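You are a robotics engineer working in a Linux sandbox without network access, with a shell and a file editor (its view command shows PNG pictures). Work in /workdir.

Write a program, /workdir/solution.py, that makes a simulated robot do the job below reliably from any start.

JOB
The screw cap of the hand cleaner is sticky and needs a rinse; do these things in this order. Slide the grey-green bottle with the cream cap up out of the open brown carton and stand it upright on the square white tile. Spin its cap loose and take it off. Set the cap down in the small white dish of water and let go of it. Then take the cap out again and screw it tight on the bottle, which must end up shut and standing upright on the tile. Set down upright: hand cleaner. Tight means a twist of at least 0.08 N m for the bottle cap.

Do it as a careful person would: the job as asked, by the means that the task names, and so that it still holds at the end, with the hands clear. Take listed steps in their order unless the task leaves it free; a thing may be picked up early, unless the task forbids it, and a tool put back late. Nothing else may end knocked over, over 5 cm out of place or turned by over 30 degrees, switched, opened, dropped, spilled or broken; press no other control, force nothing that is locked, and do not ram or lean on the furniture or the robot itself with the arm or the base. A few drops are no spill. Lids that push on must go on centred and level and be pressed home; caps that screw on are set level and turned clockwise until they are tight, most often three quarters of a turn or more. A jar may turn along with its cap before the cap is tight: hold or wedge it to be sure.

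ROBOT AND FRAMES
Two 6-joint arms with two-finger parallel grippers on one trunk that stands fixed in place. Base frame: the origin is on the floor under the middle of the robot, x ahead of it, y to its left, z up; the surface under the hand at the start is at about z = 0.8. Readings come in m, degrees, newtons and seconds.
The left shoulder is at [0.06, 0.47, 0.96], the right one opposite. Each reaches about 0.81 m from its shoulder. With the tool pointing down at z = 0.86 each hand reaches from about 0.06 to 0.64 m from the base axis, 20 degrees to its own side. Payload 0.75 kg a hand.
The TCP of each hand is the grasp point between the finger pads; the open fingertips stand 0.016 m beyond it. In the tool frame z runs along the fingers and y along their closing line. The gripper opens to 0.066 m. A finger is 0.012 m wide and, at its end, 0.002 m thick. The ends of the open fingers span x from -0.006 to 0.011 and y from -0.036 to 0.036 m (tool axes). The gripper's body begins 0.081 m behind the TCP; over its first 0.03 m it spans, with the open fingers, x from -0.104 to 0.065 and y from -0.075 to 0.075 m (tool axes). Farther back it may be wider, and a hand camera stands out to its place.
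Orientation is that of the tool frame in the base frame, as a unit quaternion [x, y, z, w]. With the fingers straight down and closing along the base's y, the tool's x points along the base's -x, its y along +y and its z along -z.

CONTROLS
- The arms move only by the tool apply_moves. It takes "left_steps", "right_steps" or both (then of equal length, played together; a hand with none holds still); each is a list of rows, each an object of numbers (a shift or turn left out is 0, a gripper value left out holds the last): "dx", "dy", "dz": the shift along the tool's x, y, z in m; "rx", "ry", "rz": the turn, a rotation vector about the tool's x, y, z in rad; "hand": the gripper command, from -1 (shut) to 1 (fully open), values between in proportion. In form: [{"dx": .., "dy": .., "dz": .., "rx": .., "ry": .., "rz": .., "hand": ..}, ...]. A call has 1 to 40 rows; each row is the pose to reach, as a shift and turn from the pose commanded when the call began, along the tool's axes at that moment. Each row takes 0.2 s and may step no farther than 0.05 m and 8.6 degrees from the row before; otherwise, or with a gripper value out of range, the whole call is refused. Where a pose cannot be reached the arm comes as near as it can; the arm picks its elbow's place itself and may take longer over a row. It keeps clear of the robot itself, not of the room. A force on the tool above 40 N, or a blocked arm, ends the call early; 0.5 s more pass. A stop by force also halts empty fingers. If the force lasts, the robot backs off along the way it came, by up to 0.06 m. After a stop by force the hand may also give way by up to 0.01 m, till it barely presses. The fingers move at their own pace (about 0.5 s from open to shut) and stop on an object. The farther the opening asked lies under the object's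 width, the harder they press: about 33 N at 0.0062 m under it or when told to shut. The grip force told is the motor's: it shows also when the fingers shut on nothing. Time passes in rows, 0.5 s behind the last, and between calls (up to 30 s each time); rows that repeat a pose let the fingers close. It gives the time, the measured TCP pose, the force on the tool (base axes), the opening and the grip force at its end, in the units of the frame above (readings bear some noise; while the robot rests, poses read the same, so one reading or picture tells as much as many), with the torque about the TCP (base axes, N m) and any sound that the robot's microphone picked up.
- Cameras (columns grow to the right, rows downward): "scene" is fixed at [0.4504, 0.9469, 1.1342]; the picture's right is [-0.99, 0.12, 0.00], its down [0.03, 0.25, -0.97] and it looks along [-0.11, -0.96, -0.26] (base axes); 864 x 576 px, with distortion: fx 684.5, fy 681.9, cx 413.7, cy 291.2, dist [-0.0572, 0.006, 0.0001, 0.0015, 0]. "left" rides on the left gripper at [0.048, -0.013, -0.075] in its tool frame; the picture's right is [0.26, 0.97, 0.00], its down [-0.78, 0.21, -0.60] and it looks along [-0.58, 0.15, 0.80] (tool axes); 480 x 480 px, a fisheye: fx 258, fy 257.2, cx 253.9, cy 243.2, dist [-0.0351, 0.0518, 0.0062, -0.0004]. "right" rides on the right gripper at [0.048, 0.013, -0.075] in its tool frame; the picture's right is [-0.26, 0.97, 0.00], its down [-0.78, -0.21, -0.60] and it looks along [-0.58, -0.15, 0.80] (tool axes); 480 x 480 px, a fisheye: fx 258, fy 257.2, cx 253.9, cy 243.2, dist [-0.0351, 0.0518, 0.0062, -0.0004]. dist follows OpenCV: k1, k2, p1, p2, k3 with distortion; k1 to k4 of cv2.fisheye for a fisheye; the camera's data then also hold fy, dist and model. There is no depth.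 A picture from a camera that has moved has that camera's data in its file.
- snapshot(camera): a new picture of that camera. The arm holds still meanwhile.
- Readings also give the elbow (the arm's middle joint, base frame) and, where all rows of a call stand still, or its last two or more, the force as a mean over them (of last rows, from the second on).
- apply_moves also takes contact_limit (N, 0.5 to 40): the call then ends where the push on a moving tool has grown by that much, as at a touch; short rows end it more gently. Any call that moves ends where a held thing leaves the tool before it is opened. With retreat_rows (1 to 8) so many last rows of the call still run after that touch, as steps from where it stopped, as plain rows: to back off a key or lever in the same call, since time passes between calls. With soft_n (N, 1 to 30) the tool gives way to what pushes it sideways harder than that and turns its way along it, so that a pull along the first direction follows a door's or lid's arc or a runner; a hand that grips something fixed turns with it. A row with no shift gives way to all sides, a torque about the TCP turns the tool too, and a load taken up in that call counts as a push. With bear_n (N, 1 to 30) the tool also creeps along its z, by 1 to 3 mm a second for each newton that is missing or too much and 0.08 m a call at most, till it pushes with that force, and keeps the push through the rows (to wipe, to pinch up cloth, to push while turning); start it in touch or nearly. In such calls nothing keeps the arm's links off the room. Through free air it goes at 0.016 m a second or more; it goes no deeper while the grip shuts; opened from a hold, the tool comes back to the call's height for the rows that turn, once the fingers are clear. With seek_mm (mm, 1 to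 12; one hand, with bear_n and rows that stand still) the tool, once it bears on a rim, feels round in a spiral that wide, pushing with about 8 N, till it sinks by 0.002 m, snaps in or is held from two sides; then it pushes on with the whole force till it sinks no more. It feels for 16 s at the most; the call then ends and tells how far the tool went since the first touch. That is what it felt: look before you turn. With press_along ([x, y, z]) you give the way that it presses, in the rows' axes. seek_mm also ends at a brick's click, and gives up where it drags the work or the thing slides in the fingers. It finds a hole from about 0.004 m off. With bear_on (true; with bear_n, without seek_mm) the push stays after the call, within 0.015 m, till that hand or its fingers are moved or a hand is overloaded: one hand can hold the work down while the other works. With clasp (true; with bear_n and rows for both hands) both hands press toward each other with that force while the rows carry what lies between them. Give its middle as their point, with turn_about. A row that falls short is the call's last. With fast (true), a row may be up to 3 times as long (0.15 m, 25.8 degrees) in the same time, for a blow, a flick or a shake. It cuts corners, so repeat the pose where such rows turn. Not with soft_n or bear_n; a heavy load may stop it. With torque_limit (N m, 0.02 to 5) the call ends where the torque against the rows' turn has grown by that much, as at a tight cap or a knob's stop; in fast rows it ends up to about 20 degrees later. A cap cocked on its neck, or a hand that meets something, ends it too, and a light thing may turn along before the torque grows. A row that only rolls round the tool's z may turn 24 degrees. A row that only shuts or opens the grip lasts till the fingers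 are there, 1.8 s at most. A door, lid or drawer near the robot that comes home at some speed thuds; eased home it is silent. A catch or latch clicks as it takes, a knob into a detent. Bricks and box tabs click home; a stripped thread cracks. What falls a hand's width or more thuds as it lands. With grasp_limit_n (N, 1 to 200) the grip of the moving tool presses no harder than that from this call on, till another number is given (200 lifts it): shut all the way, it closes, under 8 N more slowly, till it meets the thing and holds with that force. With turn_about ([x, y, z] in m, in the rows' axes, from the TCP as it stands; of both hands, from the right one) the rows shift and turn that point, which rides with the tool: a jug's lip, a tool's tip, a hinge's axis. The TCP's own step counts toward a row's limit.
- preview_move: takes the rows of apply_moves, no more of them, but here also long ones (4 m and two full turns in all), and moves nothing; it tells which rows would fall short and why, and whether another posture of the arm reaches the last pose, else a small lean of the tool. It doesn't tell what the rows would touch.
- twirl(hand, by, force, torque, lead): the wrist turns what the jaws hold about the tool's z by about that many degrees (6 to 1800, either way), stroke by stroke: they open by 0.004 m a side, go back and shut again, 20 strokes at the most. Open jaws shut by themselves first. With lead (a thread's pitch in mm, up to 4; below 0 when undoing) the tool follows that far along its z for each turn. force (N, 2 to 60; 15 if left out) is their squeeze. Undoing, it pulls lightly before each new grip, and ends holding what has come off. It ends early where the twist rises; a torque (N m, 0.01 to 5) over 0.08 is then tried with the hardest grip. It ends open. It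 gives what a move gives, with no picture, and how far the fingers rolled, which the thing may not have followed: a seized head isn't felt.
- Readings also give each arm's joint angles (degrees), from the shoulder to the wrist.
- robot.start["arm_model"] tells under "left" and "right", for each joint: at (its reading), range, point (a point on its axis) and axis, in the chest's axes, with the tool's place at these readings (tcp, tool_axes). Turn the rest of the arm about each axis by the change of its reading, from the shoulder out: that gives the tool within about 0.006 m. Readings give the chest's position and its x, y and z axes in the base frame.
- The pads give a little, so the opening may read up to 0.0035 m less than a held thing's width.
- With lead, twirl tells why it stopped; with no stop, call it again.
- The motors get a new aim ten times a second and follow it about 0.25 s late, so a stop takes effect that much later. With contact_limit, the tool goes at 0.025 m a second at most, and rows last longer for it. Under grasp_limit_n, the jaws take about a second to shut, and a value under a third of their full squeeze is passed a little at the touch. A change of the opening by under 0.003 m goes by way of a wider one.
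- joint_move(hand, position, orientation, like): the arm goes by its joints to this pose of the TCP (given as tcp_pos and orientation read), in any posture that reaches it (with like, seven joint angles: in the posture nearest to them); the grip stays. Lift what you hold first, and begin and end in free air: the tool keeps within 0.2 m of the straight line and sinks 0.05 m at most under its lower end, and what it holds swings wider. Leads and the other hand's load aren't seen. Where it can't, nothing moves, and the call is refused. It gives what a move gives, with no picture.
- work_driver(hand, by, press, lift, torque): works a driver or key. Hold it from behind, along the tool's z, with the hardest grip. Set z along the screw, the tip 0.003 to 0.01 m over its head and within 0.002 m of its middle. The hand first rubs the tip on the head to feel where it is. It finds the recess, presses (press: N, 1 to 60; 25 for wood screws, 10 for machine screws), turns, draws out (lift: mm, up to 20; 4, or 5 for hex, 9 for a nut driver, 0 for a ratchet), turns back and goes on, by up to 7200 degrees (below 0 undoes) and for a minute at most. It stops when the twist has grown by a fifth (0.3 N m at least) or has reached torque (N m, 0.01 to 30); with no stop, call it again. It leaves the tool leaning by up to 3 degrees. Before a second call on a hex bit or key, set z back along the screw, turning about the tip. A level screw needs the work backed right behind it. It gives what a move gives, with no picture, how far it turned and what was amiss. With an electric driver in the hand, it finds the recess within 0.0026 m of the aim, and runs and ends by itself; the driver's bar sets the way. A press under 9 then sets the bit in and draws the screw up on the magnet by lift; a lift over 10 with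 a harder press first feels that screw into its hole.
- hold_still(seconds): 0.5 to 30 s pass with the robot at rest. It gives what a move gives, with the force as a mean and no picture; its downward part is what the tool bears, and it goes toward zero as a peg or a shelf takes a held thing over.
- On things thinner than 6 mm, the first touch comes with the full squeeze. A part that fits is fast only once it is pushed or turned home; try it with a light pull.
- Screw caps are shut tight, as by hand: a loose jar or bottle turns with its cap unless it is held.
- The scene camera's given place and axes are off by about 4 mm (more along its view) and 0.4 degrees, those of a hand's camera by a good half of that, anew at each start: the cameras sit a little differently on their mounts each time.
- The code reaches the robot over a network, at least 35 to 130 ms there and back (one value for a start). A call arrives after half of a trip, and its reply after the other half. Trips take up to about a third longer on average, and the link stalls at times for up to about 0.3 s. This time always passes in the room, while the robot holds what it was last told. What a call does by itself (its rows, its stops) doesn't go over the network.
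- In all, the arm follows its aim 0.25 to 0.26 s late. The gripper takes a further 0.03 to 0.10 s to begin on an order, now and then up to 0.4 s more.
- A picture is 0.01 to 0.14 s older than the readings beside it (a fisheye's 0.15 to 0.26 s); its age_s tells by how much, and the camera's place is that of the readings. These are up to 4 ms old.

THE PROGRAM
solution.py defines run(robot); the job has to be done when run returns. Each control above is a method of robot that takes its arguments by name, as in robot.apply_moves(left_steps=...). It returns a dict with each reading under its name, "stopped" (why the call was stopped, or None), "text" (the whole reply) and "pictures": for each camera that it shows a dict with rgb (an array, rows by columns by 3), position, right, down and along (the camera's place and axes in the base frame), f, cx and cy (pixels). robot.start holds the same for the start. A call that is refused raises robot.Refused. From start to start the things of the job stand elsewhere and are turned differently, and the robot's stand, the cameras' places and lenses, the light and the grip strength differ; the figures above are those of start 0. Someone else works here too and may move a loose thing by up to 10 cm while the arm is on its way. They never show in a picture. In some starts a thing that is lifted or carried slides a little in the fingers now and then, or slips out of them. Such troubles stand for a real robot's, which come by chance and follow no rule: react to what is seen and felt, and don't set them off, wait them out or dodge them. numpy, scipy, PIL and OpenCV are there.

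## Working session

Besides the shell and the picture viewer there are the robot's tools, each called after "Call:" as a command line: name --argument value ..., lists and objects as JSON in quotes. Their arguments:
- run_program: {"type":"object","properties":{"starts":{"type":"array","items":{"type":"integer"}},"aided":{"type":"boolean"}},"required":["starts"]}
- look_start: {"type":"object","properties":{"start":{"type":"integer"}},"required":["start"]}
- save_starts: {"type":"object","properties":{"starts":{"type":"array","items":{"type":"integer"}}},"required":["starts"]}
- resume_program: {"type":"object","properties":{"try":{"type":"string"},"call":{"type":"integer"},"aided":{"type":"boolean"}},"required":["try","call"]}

Start 0 reads:
time: 0.0
left_tcp_pos: [0.3973, 0.3359, 1.1028]
left_orientation: [0.0, 1.0, 0.002, -0.005]
left_wrist_force: [0.5, -0.3, 0.1]
left_ft_torque: [-0.01, -0.04, 0.01]
left_width: 0.0659
left_grip_force: 0.1
left_joint angles: [21.7, 1.8, 0.0, 79.7, 0.1, 99.2, 21.6]
left_elbow: [0.1238, 0.4449, 1.2578]
right_tcp_pos: [0.2813, -0.072, 1.0952]
right_orientation: [-0.001, 1.0, -0.005, -0.004]
right_wrist_force: [-0.1, 0.1, 0.0]
right_ft_torque: [-0.06, -0.03, 0.01]
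right_width: 0.0659
right_grip_force: 0.1
right_joint angles: [60.9, 22.3, 0.0, 52.3, 0.1, 106.2, 60.8]
right_elbow: [0.1419, -0.3221, 1.2151]
chest position: [-0.0001, 0.0001, 0.96]
chest axes: [[1.0, 0.0004, 0.0], [-0.0004, 1.0, 0.0], [0.0, 0.0, 1.0]]
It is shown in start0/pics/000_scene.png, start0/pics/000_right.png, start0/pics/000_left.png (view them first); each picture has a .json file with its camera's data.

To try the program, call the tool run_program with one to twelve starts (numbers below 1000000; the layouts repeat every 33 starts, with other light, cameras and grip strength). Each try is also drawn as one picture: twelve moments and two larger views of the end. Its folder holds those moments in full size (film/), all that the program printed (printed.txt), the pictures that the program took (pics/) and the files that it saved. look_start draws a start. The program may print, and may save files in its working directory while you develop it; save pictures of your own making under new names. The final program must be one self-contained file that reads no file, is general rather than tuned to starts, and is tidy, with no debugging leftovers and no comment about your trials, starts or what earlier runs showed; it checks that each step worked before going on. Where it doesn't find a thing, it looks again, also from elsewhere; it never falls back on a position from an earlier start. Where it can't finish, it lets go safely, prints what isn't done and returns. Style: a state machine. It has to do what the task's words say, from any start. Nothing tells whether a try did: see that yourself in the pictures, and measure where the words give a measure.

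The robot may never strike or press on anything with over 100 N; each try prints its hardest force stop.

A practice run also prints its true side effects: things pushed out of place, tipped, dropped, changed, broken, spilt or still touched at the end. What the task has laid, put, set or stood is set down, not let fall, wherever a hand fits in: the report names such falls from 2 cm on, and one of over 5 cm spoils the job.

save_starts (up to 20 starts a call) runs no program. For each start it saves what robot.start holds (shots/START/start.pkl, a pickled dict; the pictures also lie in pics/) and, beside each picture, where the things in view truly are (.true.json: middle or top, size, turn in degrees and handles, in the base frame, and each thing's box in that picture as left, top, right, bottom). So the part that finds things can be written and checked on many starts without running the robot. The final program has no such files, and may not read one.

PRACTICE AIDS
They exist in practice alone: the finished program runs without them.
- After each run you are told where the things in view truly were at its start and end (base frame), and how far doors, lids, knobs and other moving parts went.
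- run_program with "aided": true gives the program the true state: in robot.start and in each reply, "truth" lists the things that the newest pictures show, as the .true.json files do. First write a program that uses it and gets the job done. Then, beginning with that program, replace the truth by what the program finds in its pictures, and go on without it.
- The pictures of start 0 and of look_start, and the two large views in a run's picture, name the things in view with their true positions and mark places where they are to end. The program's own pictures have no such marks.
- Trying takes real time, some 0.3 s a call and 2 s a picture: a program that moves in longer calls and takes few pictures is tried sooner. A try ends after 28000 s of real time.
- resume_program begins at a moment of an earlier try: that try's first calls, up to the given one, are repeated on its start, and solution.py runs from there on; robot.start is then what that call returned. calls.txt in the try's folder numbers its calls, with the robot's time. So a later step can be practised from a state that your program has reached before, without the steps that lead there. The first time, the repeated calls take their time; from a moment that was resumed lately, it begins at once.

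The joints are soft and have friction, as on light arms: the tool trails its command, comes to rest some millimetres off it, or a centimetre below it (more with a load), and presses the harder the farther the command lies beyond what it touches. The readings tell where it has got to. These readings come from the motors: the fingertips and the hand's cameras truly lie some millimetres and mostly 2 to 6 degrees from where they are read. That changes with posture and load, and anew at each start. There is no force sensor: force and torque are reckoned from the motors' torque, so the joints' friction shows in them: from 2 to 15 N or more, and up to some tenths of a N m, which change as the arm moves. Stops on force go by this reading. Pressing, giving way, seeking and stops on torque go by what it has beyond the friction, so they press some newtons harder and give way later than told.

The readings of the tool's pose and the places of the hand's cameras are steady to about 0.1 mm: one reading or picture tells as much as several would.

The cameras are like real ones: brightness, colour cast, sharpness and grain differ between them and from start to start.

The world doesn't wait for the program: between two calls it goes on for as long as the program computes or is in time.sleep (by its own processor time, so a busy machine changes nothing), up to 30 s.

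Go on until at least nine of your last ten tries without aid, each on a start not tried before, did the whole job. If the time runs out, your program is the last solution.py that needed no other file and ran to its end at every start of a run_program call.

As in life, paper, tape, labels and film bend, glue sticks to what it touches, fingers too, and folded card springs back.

```bash
cd /workdir; ls -laR . | head -50; cat start0/pics/*.json; nproc; python3 -c "import cv2, scipy, numpy; print(cv2.__version__, scipy.__version__, numpy.__version__)"; pip list 2>/dev/null
```

```text
.:
total 16
drwxr-xr-x  4 agent agent 4096 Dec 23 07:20 .
drwxr-xr-x 22 root  root  4096 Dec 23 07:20 ..
drwxr-xr-x  2 agent agent 4096 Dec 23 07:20 pics
drwxr-xr-x  3 agent agent 4096 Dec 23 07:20 start0

./pics:
total 8
drwxr-xr-x 2 agent agent 4096 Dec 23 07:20 .
drwxr-xr-x 4 agent agent 4096 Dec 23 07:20 ..

./start0:
total 12
drwxr-xr-x 3 agent agent 4096 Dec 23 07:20 .
drwxr-xr-x 4 agent agent 4096 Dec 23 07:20 ..
drwxr-xr-x 2 agent agent 4096 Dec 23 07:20 pics

./start0/pics:
total 1136
drwxr-xr-x 2 agent agent   4096 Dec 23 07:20 .
drwxr-xr-x 3 agent agent   4096 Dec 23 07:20 ..
-rw-r--r-- 1 agent agent    273 Jan  1  1970 000_left.json
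-rw-r--r-- 1 agent agent 311515 Jan  1  1970 000_left.png
-rw-r--r-- 1 agent agent    274 Jan  1  1970 000_right.json
-rw-r--r-- 1 agent agent 335290 Jan  1  1970 000_right.png
-rw-r--r-- 1 agent agent    275 Jan  1  1970 000_scene.json
-rw-r--r-- 1 agent agent 489279 Jan  1  1970 000_scene.png
{"position": [0.3494, 0.3234, 1.1786], "right": [-0.2548, 0.967, 0.0058], "down": [0.782, 0.2026, 0.5894], "along": [0.5687, 0.1547, -0.8079], "f": 258.0, "cx": 253.9, "cy": 243.2, "fy": 257.2, "dist": [-0.0351, 0.0518, 0.0062, -0.0004], "model": "fisheye", "age_s": 0.185}{"position": [0.2339, -0.0583, 1.1703], "right": [0.2544, 0.967, -0.0118], "down": [0.78, -0.198, 0.5937], "along": [0.5717, -0.1602, -0.8047], "f": 258.0, "cx": 253.9, "cy": 243.2, "fy": 257.2, "dist": [-0.0351, 0.0518, 0.0062, -0.0004], "model": "fisheye", "age_s": 0.194}{"position": [0.4504, 0.9469, 1.1342], "right": [-0.9933, 0.1152, 0.0], "down": [0.0295, 0.2547, -0.9666], "along": [-0.1114, -0.9601, -0.2564], "f": 684.5, "cx": 413.7, "cy": 291.2, "fy": 681.9, "dist": [-0.0572, 0.006, 0.0001, 0.0015, 0], "model": "radial", "age_s": 0.097}2
4.12.0 1.16.1 2.3.5
```

View /workdir/start0/pics/000_scene.png

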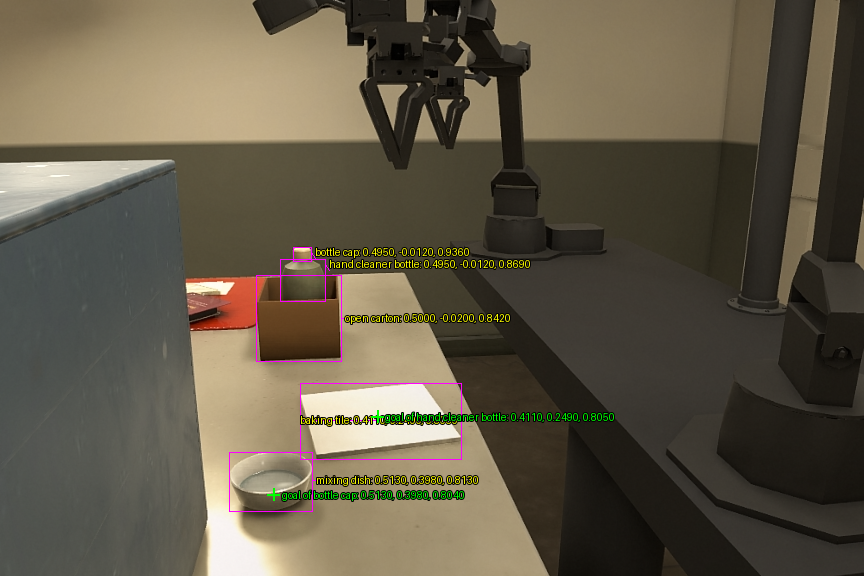

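View /workdir/start0/pics/000_right.png

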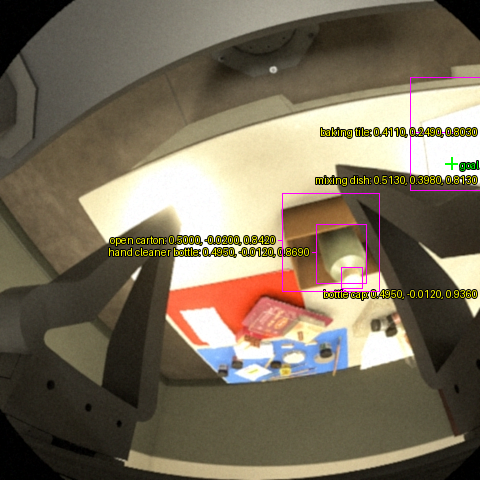

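View /workdir/start0/pics/000_left.png

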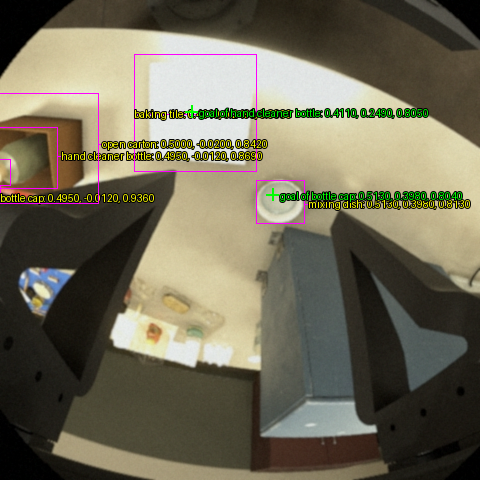

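Call:
save_starts --starts '[0,1,2,3,4,5,6,7,8,9,10,11,12,13,14,15,16,17,18,19]'

```text
shots/0: start.pkl, pics/000_scene.true.json, pics/000_right.true.json, pics/000_left.true.json
shots/1: start.pkl, pics/000_scene.true.json, pics/000_right.true.json, pics/000_left.true.json
shots/2: start.pkl, pics/000_scene.true.json, pics/000_right.true.json, pics/000_left.true.json
shots/3: start.pkl, pics/000_scene.true.json, pics/000_right.true.json, pics/000_left.true.json
shots/4: start.pkl, pics/000_scene.true.json, pics/000_right.true.json, pics/000_left.true.json
shots/5: start.pkl, pics/000_scene.true.json, pics/000_right.true.json, pics/000_left.true.json
shots/6: start.pkl, pics/000_scene.true.json, pics/000_right.true.json, pics/000_left.true.json
shots/7: start.pkl, pics/000_scene.true.json, pics/000_right.true.json, pics/000_left.true.json
shots/8: start.pkl, pics/000_scene.true.json, pics/000_right.true.json, pics/000_left.true.json
shots/9: start.pkl, pics/000_scene.true.json, pics/000_right.true.json, pics/000_left.true.json
shots/10: start.pkl, pics/000_scene.true.json, pics/000_right.true.json, pics/000_left.true.json
shots/11: start.pkl, pics/000_scene.true.json, pics/000_right.true.json, pics/000_left.true.json
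shots/12: start.pkl, pics/000_scene.true.json, pics/000_right.true.json, pics/000_left.true.json
shots/13: start.pkl, pics/000_scene.true.json, pics/000_right.true.json, pics/000_left.true.json
shots/14: start.pkl, pics/000_scene.true.json, pics/000_right.true.json, pics/000_left.true.json
shots/15: start.pkl, pics/000_scene.true.json, pics/000_right.true.json, pics/000_left.true.json
shots/16: start.pkl, pics/000_scene.true.json, pics/000_right.true.json, pics/000_left.true.json
shots/17: start.pkl, pics/000_scene.true.json, pics/000_right.true.json, pics/000_left.true.json
shots/18: start.pkl, pics/000_scene.true.json, pics/000_right.true.json, pics/000_left.true.json
shots/19: start.pkl, pics/000_scene.true.json, pics/000_right.true.json, pics/000_left.true.json
```

Call:
save_starts --starts '[20,21,22,23,24,25,26,27,28,29,30,31,32]'

```text
shots/20: start.pkl, pics/000_scene.true.json, pics/000_right.true.json, pics/000_left.true.json
shots/21: start.pkl, pics/000_scene.true.json, pics/000_right.true.json, pics/000_left.true.json
shots/22: start.pkl, pics/000_scene.true.json, pics/000_right.true.json, pics/000_left.true.json
shots/23: start.pkl, pics/000_scene.true.json, pics/000_right.true.json, pics/000_left.true.json
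shots/24: start.pkl, pics/000_scene.true.json, pics/000_right.true.json, pics/000_left.true.json
shots/25: start.pkl, pics/000_scene.true.json, pics/000_right.true.json, pics/000_left.true.json
shots/26: start.pkl, pics/000_scene.true.json, pics/000_right.true.json, pics/000_left.true.json
shots/27: start.pkl, pics/000_scene.true.json, pics/000_right.true.json, pics/000_left.true.json
shots/28: start.pkl, pics/000_scene.true.json, pics/000_right.true.json, pics/000_left.true.json
shots/29: start.pkl, pics/000_scene.true.json, pics/000_right.true.json, pics/000_left.true.json
shots/30: start.pkl, pics/000_scene.true.json, pics/000_right.true.json, pics/000_left.true.json
shots/31: start.pkl, pics/000_scene.true.json, pics/000_right.true.json, pics/000_left.true.json
shots/32: start.pkl, pics/000_scene.true.json, pics/000_right.true.json, pics/000_left.true.json
```

```bash
cd /workdir; ls shots shots/0 shots/0/pics; cat shots/0/pics/000_scene.true.json; echo; python3 -c "
import pickle
d=pickle.load(open('shots/0/start.pkl','rb'))
for k,v in d.items():
    if k=='pictures':
        for c,p in v.items(): print(c,{a:(b if a!='rgb' else b.shape) for a,b in p.items()})
    else: print(k,repr(v))
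"
```

```text
shots:
0
1
10
11
12
13
14
15
16
17
18
19
2
20
21
22
23
24
25
26
27
28
29
3
30
31
32
4
5
6
7
8
9

shots/0:
pics
start.pkl

shots/0/pics:
000_left.json
000_left.png
000_left.true.json
000_right.json
000_right.png
000_right.true.json
000_scene.json
000_scene.png
000_scene.true.json
{"time_s": 0.0, "things": [{"name": "hand cleaner bottle", "centre": [0.495, -0.012, 0.869], "size": [0.062, 0.062, 0.13], "yaw": 66.0, "tilt": 0, "foot_top_z": [0.804, 0.934], "box": [280, 259, 325, 301]}, {"name": "baking tile", "top": [0.411, 0.249, 0.805], "size": [0.14, 0.14], "yaw": 98.0}, {"name": "bottle cap", "centre": [0.495, -0.012, 0.936], "size": [0.025, 0.025, 0.015], "yaw": 66.0, "tilt": 0, "foot_top_z": [0.928, 0.943], "box": [293, 247, 311, 261]}, {"name": "mixing dish", "top": [0.513, 0.398, 0.804], "size": [0.04, 0.04], "yaw": -135.0}, {"name": "baking tile", "centre": [0.411, 0.249, 0.803], "size": [0.15, 0.15, 0.006], "yaw": 98.0, "tilt": 0, "foot_top_z": [0.8, 0.806], "box": [300, 383, 461, 459]}, {"name": "mixing dish", "centre": [0.513, 0.398, 0.813], "size": [0.072, 0.07, 0.027], "yaw": -135.0, "tilt": 0, "foot_top_z": [0.8, 0.827], "box": [229, 452, 312, 511]}, {"name": "open carton", "centre": [0.5, -0.02, 0.842], "size": [0.14, 0.11, 0.085], "yaw": 90.0, "tilt": 0, "foot_top_z": [0.8, 0.885], "box": [256, 275, 341, 361]}]}
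stopped None
text 'time: 0.0\nleft_tcp_pos: [0.3973, 0.3359, 1.1028]\nleft_orientation: [0.0, 1.0, 0.002, -0.005]\nleft_wrist_force: [0.5, -0.3, 0.1]\nleft_ft_torque: [-0.01, -0.04, 0.01]\nleft_width: 0.0659\nleft_grip_force: 0.1\nleft_joint angles: [21.7, 1.8, 0.0, 79.7, 0.1, 99.2, 21.6]\nleft_elbow: [0.1238, 0.4449, 1.2578]\nright_tcp_pos: [0.2813, -0.072, 1.0952]\nright_orientation: [-0.001, 1.0, -0.005, -0.004]\nright_wrist_force: [-0.1, 0.1, 0.0]\nright_ft_torque: [-0.06, -0.03, 0.01]\nright_width: 0.0659\nright_grip_force: 0.1\nright_joint angles: [60.9, 22.3, 0.0, 52.3, 0.1, 106.2, 60.8]\nright_elbow: [0.1419, -0.3221, 1.2151]\nchest position: [-0.0001, 0.0001, 0.96]\nchest axes: [[1.0, 0.0004, 0.0], [-0.0004, 1.0, 0.0], [0.0, 0.0, 1.0]]'
time 0.0
left_tcp_pos [0.3973, 0.3359, 1.1028]
left_orientation [0.0, 1.0, 0.002, -0.005]
left_wrist_force [0.5, -0.3, 0.1]
left_ft_torque [-0.01, -0.04, 0.01]
left_width 0.0659
left_grip_force 0.1
left_joint angles [21.7, 1.8, 0.0, 79.7, 0.1, 99.2, 21.6]
left_elbow [0.1238, 0.4449, 1.2578]
right_tcp_pos [0.2813, -0.072, 1.0952]
right_orientation [-0.001, 1.0, -0.005, -0.004]
right_wrist_force [-0.1, 0.1, 0.0]
right_ft_torque [-0.06, -0.03, 0.01]
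right_width 0.0659
right_grip_force 0.1
right_joint angles [60.9, 22.3, 0.0, 52.3, 0.1, 106.2, 60.8]
right_elbow [0.1419, -0.3221, 1.2151]
chest position [-0.0001, 0.0001, 0.96]
chest axes [[1.0, 0.0004, 0.0], [-0.0004, 1.0, 0.0], [0.0, 0.0, 1.0]]
scene {'position': array([0.4504, 0.9469, 1.1342]), 'right': array([-0.9933,  0.1152,  0.    ]), 'down': array([ 0.0295,  0.2547, -0.9666]), 'along': array([-0.1114, -0.9601, -0.2564]), 'f': 684.5, 'cx': 413.7, 'cy': 291.2, 'fy': 681.9, 'dist': array([-0.0572,  0.006 ,  0.0001,  0.0015,  0.    ]), 'model': 'radial', 'age_s': 0.097, 'rgb': (576, 864, 3)}
right {'position': array([ 0.2339, -0.0583,  1.1703]), 'right': array([ 0.2544,  0.967 , -0.0118]), 'down': array([ 0.78  , -0.198 ,  0.5937]), 'along': array([ 0.5717, -0.1602, -0.8047]), 'f': 258.0, 'cx': 253.9, 'cy': 243.2, 'fy': 257.2, 'dist': array([-0.0351,  0.0518,  0.0062, -0.0004]), 'model': 'fisheye', 'age_s': 0.194, 'rgb': (480, 480, 3)}
left {'position': array([0.3494, 0.3234, 1.1786]), 'right': array([-0.2548,  0.967 ,  0.0058]), 'down': array([0.782 , 0.2026, 0.5894]), 'along': array([ 0.5687,  0.1547, -0.8079]), 'f': 258.0, 'cx': 253.9, 'cy': 243.2, 'fy': 257.2, 'dist': array([-0.0351,  0.0518,  0.0062, -0.0004]), 'model': 'fisheye', 'age_s': 0.185, 'rgb': (480, 480, 3)}
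arm_model {'left': {'at': [21.69, 1.76, 0.0, 79.66, 0.09, 99.24, 21.59], 'range': [[-175.0, 175.0], [-104.0, 70.0], [0.0, 0.0], [2.0, 178.0], [-175.0, 175.0], [-105.0, 126.0], [-175.0, 175.0]], 'point': [[0.06, 0.47, -0.048], [0.06, 0.47, 0.0], [0.06, 0.47, 0.0], [0.1239, 0.4446, 0.298], [0.3077, 0.3715, 0.3278], [0.3995, 0.335, 0.3427], [0.3983, 0.3353, 0.238]], 'axis': [[0.0, 0.0, -1.0], [0.3696, 0.9292, 0.0], [0.0, 0.0, 0.0], [0.3696, 0.9292, 0.0], [-0.9188, 0.3655, -0.149], [0.3698, 0.9291, -0.0015], [0.0113, -0.0029, 0.9999]], 'slides': [False, False, False, False, False, False, False], 'tcp': [0.3973, 0.3355, 0.143], 'tool_axes': [[-0.9999, 0.0011, 0.0105], [0.0012, 1.0, 0.0029], [-0.0105, 0.0029, -0.9999]]}, 'right': {'at': [60.9, 22.26, 0.0, 52.27, 0.09, 106.22, 60.79], 'range': [[-175.0, 175.0], [-104.0, 70.0], [0.0, 0.0], [2.0, 178.0], [-175.0, 175.0], [-105.0, 126.0], [-175.0, 175.0]], 'point': [[0.06, -0.47, -0.0481], [0.06, -0.47, 0.0], [0.06, -0.47, 0.0], [0.1421, -0.3226, 0.2551], [0.2358, -0.1541, 0.3084], [0.2827, -0.0699, 0.3351], [0.2819, -0.0711, 0.2304]], 'axis': [[0.0, 0.0, 1.0], [-0.8737, 0.4864, 0.0], [0.0, 0.0, 0.0], [-0.8737, 0.4864, 0.0], [0.4688, 0.8421, 0.2667], [-0.8739, 0.486, 0.0015], [-0.0077, -0.0108, -0.9999]], 'slides': [False, False, False, False, False, False, False], 'tcp': [0.2813, -0.0721, 0.1354], 'tool_axes': [[-1.0, -0.0015, 0.0069], [-0.0015, 0.9999, -0.0107], [-0.0069, -0.0108, -0.9999]]}}
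```

```bash
cd /workdir; cat > show.py <<'E'
import json,pickle,glob,numpy as np
for s in range(33):
    d=pickle.load(open(f'shots/{s}/start.pkl','rb'))
    T={}
    for c in ['scene','left','right']:
        for t in json.load(open(f'shots/{s}/pics/000_{c}.true.json'))['things']:
            if 'centre' in t: T.setdefault(t['name'],t)
    print(s,'cam',d['pictures']['scene']['position'].round(2),'L',np.round(d['left_tcp_pos'],2),'R',np.round(d['right_tcp_pos'],2),'chest',d['chest position'])
    for k,t in sorted(T.items()): print('     ',k,t['centre'],t['size'],t['yaw'],t['foot_top_z'])
E
python3 show.py
```

```text
0 cam [0.45 0.95 1.13] L [0.4  0.34 1.1 ] R [ 0.28 -0.07  1.1 ] chest [-0.0001, 0.0001, 0.96]
      baking tile [0.411, 0.249, 0.803] [0.15, 0.15, 0.006] 98.0 [0.8, 0.806]
      bottle cap [0.495, -0.012, 0.936] [0.025, 0.025, 0.015] 66.0 [0.928, 0.943]
      hand cleaner bottle [0.495, -0.012, 0.869] [0.062, 0.062, 0.13] 66.0 [0.804, 0.934]
      mixing dish [0.513, 0.398, 0.813] [0.072, 0.07, 0.027] -135.0 [0.8, 0.827]
      open carton [0.5, -0.02, 0.842] [0.14, 0.11, 0.085] 90.0 [0.8, 0.885]
1 cam [1.1  0.2  1.24] L [0.32 0.16 1.04] R [ 0.36 -0.21  1.04] chest [-0.0001, 0.0002, 0.9602]
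      baking tile [0.421, 0.102, 0.803] [0.15, 0.15, 0.006] -132.0 [0.8, 0.806]
      bottle cap [0.495, -0.112, 0.936] [0.025, 0.025, 0.015] 66.0 [0.928, 0.943]
      clay mould pack [0.724, -0.242, 0.824] [0.112, 0.19, 0.041] -43.0 [0.804, 0.845]
      hand cleaner bottle [0.495, -0.112, 0.869] [0.062, 0.062, 0.13] 66.0 [0.804, 0.934]
      marbled clay charm [0.649, 0.38, 0.96] [0.026, 0.034, 0.005] 180.0 [0.958, 0.963]
      melamine board [0.692, -0.363, 0.802] [0.335, 0.235, 0.004] 89.0 [0.8, 0.804]
      mixing dish [0.507, 0.289, 0.813] [0.072, 0.07, 0.027] -39.0 [0.8, 0.827]
      open carton [0.5, -0.12, 0.842] [0.14, 0.11, 0.085] 90.0 [0.8, 0.885]Traceback (most recent call last):
  File "/workdir/show.py", line 9, in <module>
    for k,t in sorted(T.items()): print('     ',k,t['centre'],t['size'],t['yaw'],t['foot_top_z'])
                                                              ~^^^^^^^^
KeyError: 'size'
```

```bash
cd /workdir; mkdir -p v; cat > mont.py <<'E'
import pickle,numpy as np,cv2
for g in range(3):
    ims=[]
    for s in range(g*12,min(33,g*12+12)):
        d=pickle.load(open(f'shots/{s}/start.pkl','rb'))
        im=cv2.resize(d['pictures']['scene']['rgb'],(576,384),interpolation=cv2.INTER_AREA)[:,:,::-1].copy()
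        cv2.putText(im,str(s),(5,25),0,0.9,(0,255,255),2)
        ims.append(im)
    while len(ims)<12: ims.append(np.zeros_like(ims[0]))
    cv2.imwrite(f'v/m{g}.jpg',np.vstack([np.hstack(ims[i:i+3]) for i in range(0,12,3)]))
E
python3 mont.py
```

```text
(no output)
```

```bash
cd /workdir; cat > show.py <<'E'
import json,pickle,glob,numpy as np
names=set()
for s in range(33):
    d=pickle.load(open(f'shots/{s}/start.pkl','rb'))
    T={}
    for c in ['scene','left','right']:
        for t in json.load(open(f'shots/{s}/pics/000_{c}.true.json'))['things']:
            if 'centre' in t: T.setdefault(t['name'],t)
    names|=set(T)
    o=f"{s} cam{d['pictures']['scene']['position'].round(2)} L{np.round(d['left_tcp_pos'],2)} R{np.round(d['right_tcp_pos'],2)}\n   "
    for k in ['baking tile','hand cleaner bottle','mixing dish','open carton']:
        t=T.get(k)
        o+= f" {k.split()[-1]} {t['centre']} {t['yaw'] if k[0] in 'bo' else ''}" if t else ' NONE'
    print(o)
    sz=[tuple(T[k]['size']) for k in ['baking tile','hand cleaner bottle','mixing dish','open carton','bottle cap'] if k in T]
    if s==0: s0=sz
    if sz!=s0: print(sz)
print(names)
E
python3 show.py
```

```text
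0 cam[0.45 0.95 1.13] L[0.4  0.34 1.1 ] R[ 0.28 -0.07  1.1 ]
    tile [0.411, 0.249, 0.803] 98.0 bottle [0.495, -0.012, 0.869]  dish [0.513, 0.398, 0.813]  carton [0.5, -0.02, 0.842] 90.0
1 cam[1.1  0.2  1.24] L[0.32 0.16 1.04] R[ 0.36 -0.21  1.04]
    tile [0.421, 0.102, 0.803] -132.0 bottle [0.495, -0.112, 0.869]  dish [0.507, 0.289, 0.813]  carton [0.5, -0.12, 0.842] 90.0
2 cam[1.47 0.42 1.42] L[0.27 0.11 1.09] R[ 0.32 -0.72  1.03]
    tile [0.397, 0.109, 0.803] -142.0 bottle [0.495, -0.112, 0.869]  dish [0.458, 0.288, 0.813]  carton [0.5, -0.12, 0.842] 90.0
3 cam[0.37 0.87 1.1 ] L[0.31 0.17 1.09] R[ 0.34 -0.09  1.04]
    tile [0.386, 0.167, 0.803] -9.0 bottle [0.495, -0.012, 0.869]  dish [0.435, 0.325, 0.813]  carton [0.5, -0.02, 0.842] 90.0
4 cam[1.04 0.35 1.21] L[0.34 0.11 1.04] R[ 0.36 -0.21  1.04]
    tile [0.487, 0.075, 0.803] 12.0 bottle [0.495, -0.112, 0.869]  dish [0.46, 0.246, 0.813]  carton [0.5, -0.12, 0.842] 90.0
5 cam[ 1.24 -0.46  1.35] L[0.33 0.12 1.04] R[ 0.33 -0.71  1.08]
    tile [0.374, 0.108, 0.803] 180.0 bottle [0.495, -0.062, 0.869]  dish [0.543, 0.208, 0.813]  carton [0.5, -0.07, 0.842] 90.0
6 cam[ 1.09 -0.11  1.24] L[0.27 0.11 1.1 ] R[ 0.27 -0.1   1.1 ]
    tile [0.534, 0.125, 0.803] -142.0 bottle [0.495, -0.062, 0.869]  dish [0.445, 0.316, 0.813]  carton [0.5, -0.07, 0.842] 90.0
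7 cam[1.07 0.3  1.28] L[0.27 0.12 1.08] R[ 0.33 -0.13  1.04]
    tile [0.424, 0.121, 0.803] -22.0 bottle [0.495, -0.062, 0.869]  dish [0.422, 0.394, 0.813]  carton [0.5, -0.07, 0.842] 90.0
8 cam[ 1.11 -0.08  1.24] L[0.26 0.12 1.11] R[ 0.34 -0.09  1.04]
    tile [0.516, 0.119, 0.803] -112.0 bottle [0.495, -0.062, 0.869]  dish [0.531, 0.298, 0.813]  carton [0.5, -0.07, 0.842] 90.0
9 cam[0.31 0.84 1.18] L[0.32 0.16 1.1 ] R[ 0.26 -0.12  1.07]
    tile [0.41, 0.145, 0.803] 89.0 bottle [0.495, -0.062, 0.869]  dish [0.405, 0.319, 0.813]  carton [0.5, -0.07, 0.842] 90.0
10 cam[ 0.94 -0.48  1.21] L[0.31 0.18 1.1 ] R[ 0.32 -0.14  1.04]
    tile [0.593, 0.14, 0.803] 111.0 bottle [0.545, -0.062, 0.869]  dish [0.571, 0.351, 0.813]  carton [0.55, -0.07, 0.842] 90.0
11 cam[0.46 0.9  1.2 ] L[0.35 0.22 1.07] R[ 0.34 -0.1   1.04]
    tile [0.527, 0.173, 0.803] -97.0 bottle [0.495, -0.012, 0.869]  dish [0.417, 0.392, 0.813]  carton [0.5, -0.02, 0.842] 90.0
12 cam[ 1.07 -0.01  1.24] L[0.27 0.1  1.1 ] R[ 0.31 -0.18  1.09]
    tile [0.418, 0.074, 0.803] 168.0 bottle [0.495, -0.112, 0.869]  dish [0.439, 0.288, 0.813]  carton [0.5, -0.12, 0.842] 90.0
13 cam[ 0.98 -0.34  1.26] L[0.33 0.12 1.04] R[ 0.36 -0.2   1.04]
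    tile [0.512, 0.056, 0.803] -87.0 bottle [0.545, -0.112, 0.869]  dish [0.408, 0.232, 0.813]  carton [0.55, -0.12, 0.842] 90.0
14 cam[0.48 0.87 1.17] L[0.26 0.13 1.11] R[ 0.27 -0.11  1.08]
    tile [0.519, 0.12, 0.803] -111.0 bottle [0.495, -0.062, 0.869]  NONE carton [0.5, -0.07, 0.842] 90.0
[(0.15, 0.15, 0.006), (0.062, 0.062, 0.13), (0.14, 0.11, 0.085), (0.025, 0.025, 0.015)]
15 cam[1.05 0.11 1.26] L[0.27 0.1  1.1 ] R[ 0.33 -0.14  1.04]
    tile [0.484, 0.129, 0.803] 86.0 bottle [0.495, -0.062, 0.869]  dish [0.404, 0.281, 0.813]  carton [0.5, -0.07, 0.842] 90.0
16 cam[ 0.9  -0.43  1.25] L[0.32 0.15 1.04] R[ 0.34 -0.09  1.04]
    tile [0.54, 0.121, 0.803] 117.0 bottle [0.495, -0.062, 0.869]  dish [0.531, 0.298, 0.813]  carton [0.5, -0.07, 0.842] 90.0
17 cam[0.21 0.86 1.12] L[0.31 0.16 1.09] R[ 0.34 -0.12  1.04]
    tile [0.367, 0.13, 0.803] -16.0 bottle [0.495, -0.062, 0.869]  dish [0.476, 0.313, 0.813]  carton [0.5, -0.07, 0.842] 90.0
18 cam[ 1.05 -0.2   1.26] L[0.34 0.1  1.04] R[ 0.3  -0.18  1.13]
    tile [0.498, 0.053, 0.803] -179.0 bottle [0.495, -0.112, 0.869]  dish [0.48, 0.219, 0.813]  carton [0.5, -0.12, 0.842] 90.0
19 cam[0.15 1.21 1.35] L[0.27 0.11 1.1 ] R[ 0.35 -0.08  1.04]
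    tile [0.494, 0.103, 0.803] 171.0 bottle [0.495, -0.062, 0.869]  NONE carton [0.5, -0.07, 0.842] 90.0
[(0.15, 0.15, 0.006), (0.062, 0.062, 0.13), (0.14, 0.11, 0.085), (0.025, 0.025, 0.015)]
20 cam[0.31 0.89 1.28] L[0.35 0.24 1.1 ] R[ 0.35 -0.69  1.09]
    tile [0.465, 0.123, 0.803] -87.0 bottle [0.495, -0.062, 0.869]  dish [0.465, 0.415, 0.813]  carton [0.5, -0.07, 0.842] 90.0
21 cam[1.1  0.35 1.17] L[0.32 0.15 1.04] R[ 0.27 -0.11  1.09]
    tile [0.576, 0.106, 0.803] 176.0 bottle [0.545, -0.062, 0.869]  dish [0.407, 0.275, 0.813]  carton [0.55, -0.07, 0.842] 90.0
22 cam[1.17 0.19 1.16] L[0.32 0.15 1.04] R[ 0.37 -0.2   1.04]
    tile [0.485, 0.046, 0.803] 175.0 bottle [0.545, -0.112, 0.869]  dish [0.595, 0.235, 0.813]  carton [0.55, -0.12, 0.842] 90.0
23 cam[ 1.02 -0.26  1.26] L[0.32 0.15 1.04] R[ 0.26 -0.12  1.09]
    tile [0.503, 0.116, 0.803] -103.0 bottle [0.545, -0.062, 0.869]  dish [0.508, 0.254, 0.813]  carton [0.55, -0.07, 0.842] 90.0
24 cam[0.33 0.86 1.22] L[0.31 0.17 1.1 ] R[ 0.35 -0.69  1.07]
    tile [0.516, 0.171, 0.803] -6.0 bottle [0.495, -0.062, 0.869]  dish [0.423, 0.373, 0.813]  carton [0.5, -0.07, 0.842] 90.0
25 cam[0.97 0.51 1.3 ] L[0.29 0.2  1.11] R[ 0.34 -0.09  1.04]
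    tile [0.403, 0.193, 0.803] 179.0 bottle [0.495, -0.012, 0.869]  dish [0.521, 0.344, 0.813]  carton [0.5, -0.02, 0.842] 90.0
26 cam[-0.44  0.44  1.14] L[0.36 0.21 1.04] R[ 0.34 -0.7   1.06]
    tile [0.403, 0.126, 0.803] -73.0 bottle [0.495, -0.062, 0.869]  dish [0.434, 0.319, 0.813]  carton [0.5, -0.07, 0.842] 90.0
27 cam[0.07 0.76 1.17] L[0.31 0.18 1.12] R[ 0.33 -0.12  1.04]
    tile [0.589, 0.208, 0.803] 28.0 bottle [0.545, -0.062, 0.869]  dish [0.412, 0.232, 0.813]  carton [0.55, -0.07, 0.842] 90.0
28 cam[ 0.77 -1.04  1.38] L[0.36 0.21 1.04] R[ 0.34 -0.7   1.08]
    tile [0.478, 0.116, 0.803] 162.0 bottle [0.495, -0.062, 0.869]  dish [0.492, 0.285, 0.813]  carton [0.5, -0.07, 0.842] 90.0
29 cam[1.06 0.19 1.3 ] L[0.36 0.22 1.04] R[ 0.32 -0.15  1.04]
    tile [0.436, 0.123, 0.803] 132.0 bottle [0.495, -0.062, 0.869]  dish [0.474, 0.306, 0.813]  carton [0.5, -0.07, 0.842] 90.0
30 cam[ 0.81 -1.02  1.4 ] L[0.3  0.19 1.12] R[ 0.35 -0.69  1.06]
    tile [0.457, 0.126, 0.803] -176.0 bottle [0.545, -0.062, 0.869]  NONE NONE
[(0.15, 0.15, 0.006), (0.062, 0.062, 0.13), (0.025, 0.025, 0.015)]
31 cam[ 0.76 -0.5   1.25] L[0.37 0.2  1.04] R[ 0.34 -0.11  1.04]
    tile [0.539, 0.207, 0.803] -153.0 bottle [0.495, -0.012, 0.869]  dish [0.363, 0.325, 0.813]  carton [0.5, -0.02, 0.842] 90.0
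32 cam[1.09 0.04 1.2 ] L[0.36 0.21 1.04] R[ 0.33 -0.13  1.04]
    tile [0.458, 0.118, 0.803] 154.0 bottle [0.495, -0.062, 0.869]  dish [0.423, 0.325, 0.813]  carton [0.5, -0.07, 0.842] 90.0
{'hand cleaner bottle', 'clay mould pack', 'second second small parts cabinet drawer', 'bottle cap', 'top left small parts cabinet drawer', 'melamine board', 'bottom left small parts cabinet drawer', 'second left small parts cabinet drawer', 'baking tile', 'top second small parts cabinet drawer', 'marbled clay charm', 'mixing dish', 'open carton', 'third left small parts cabinet drawer'}
```

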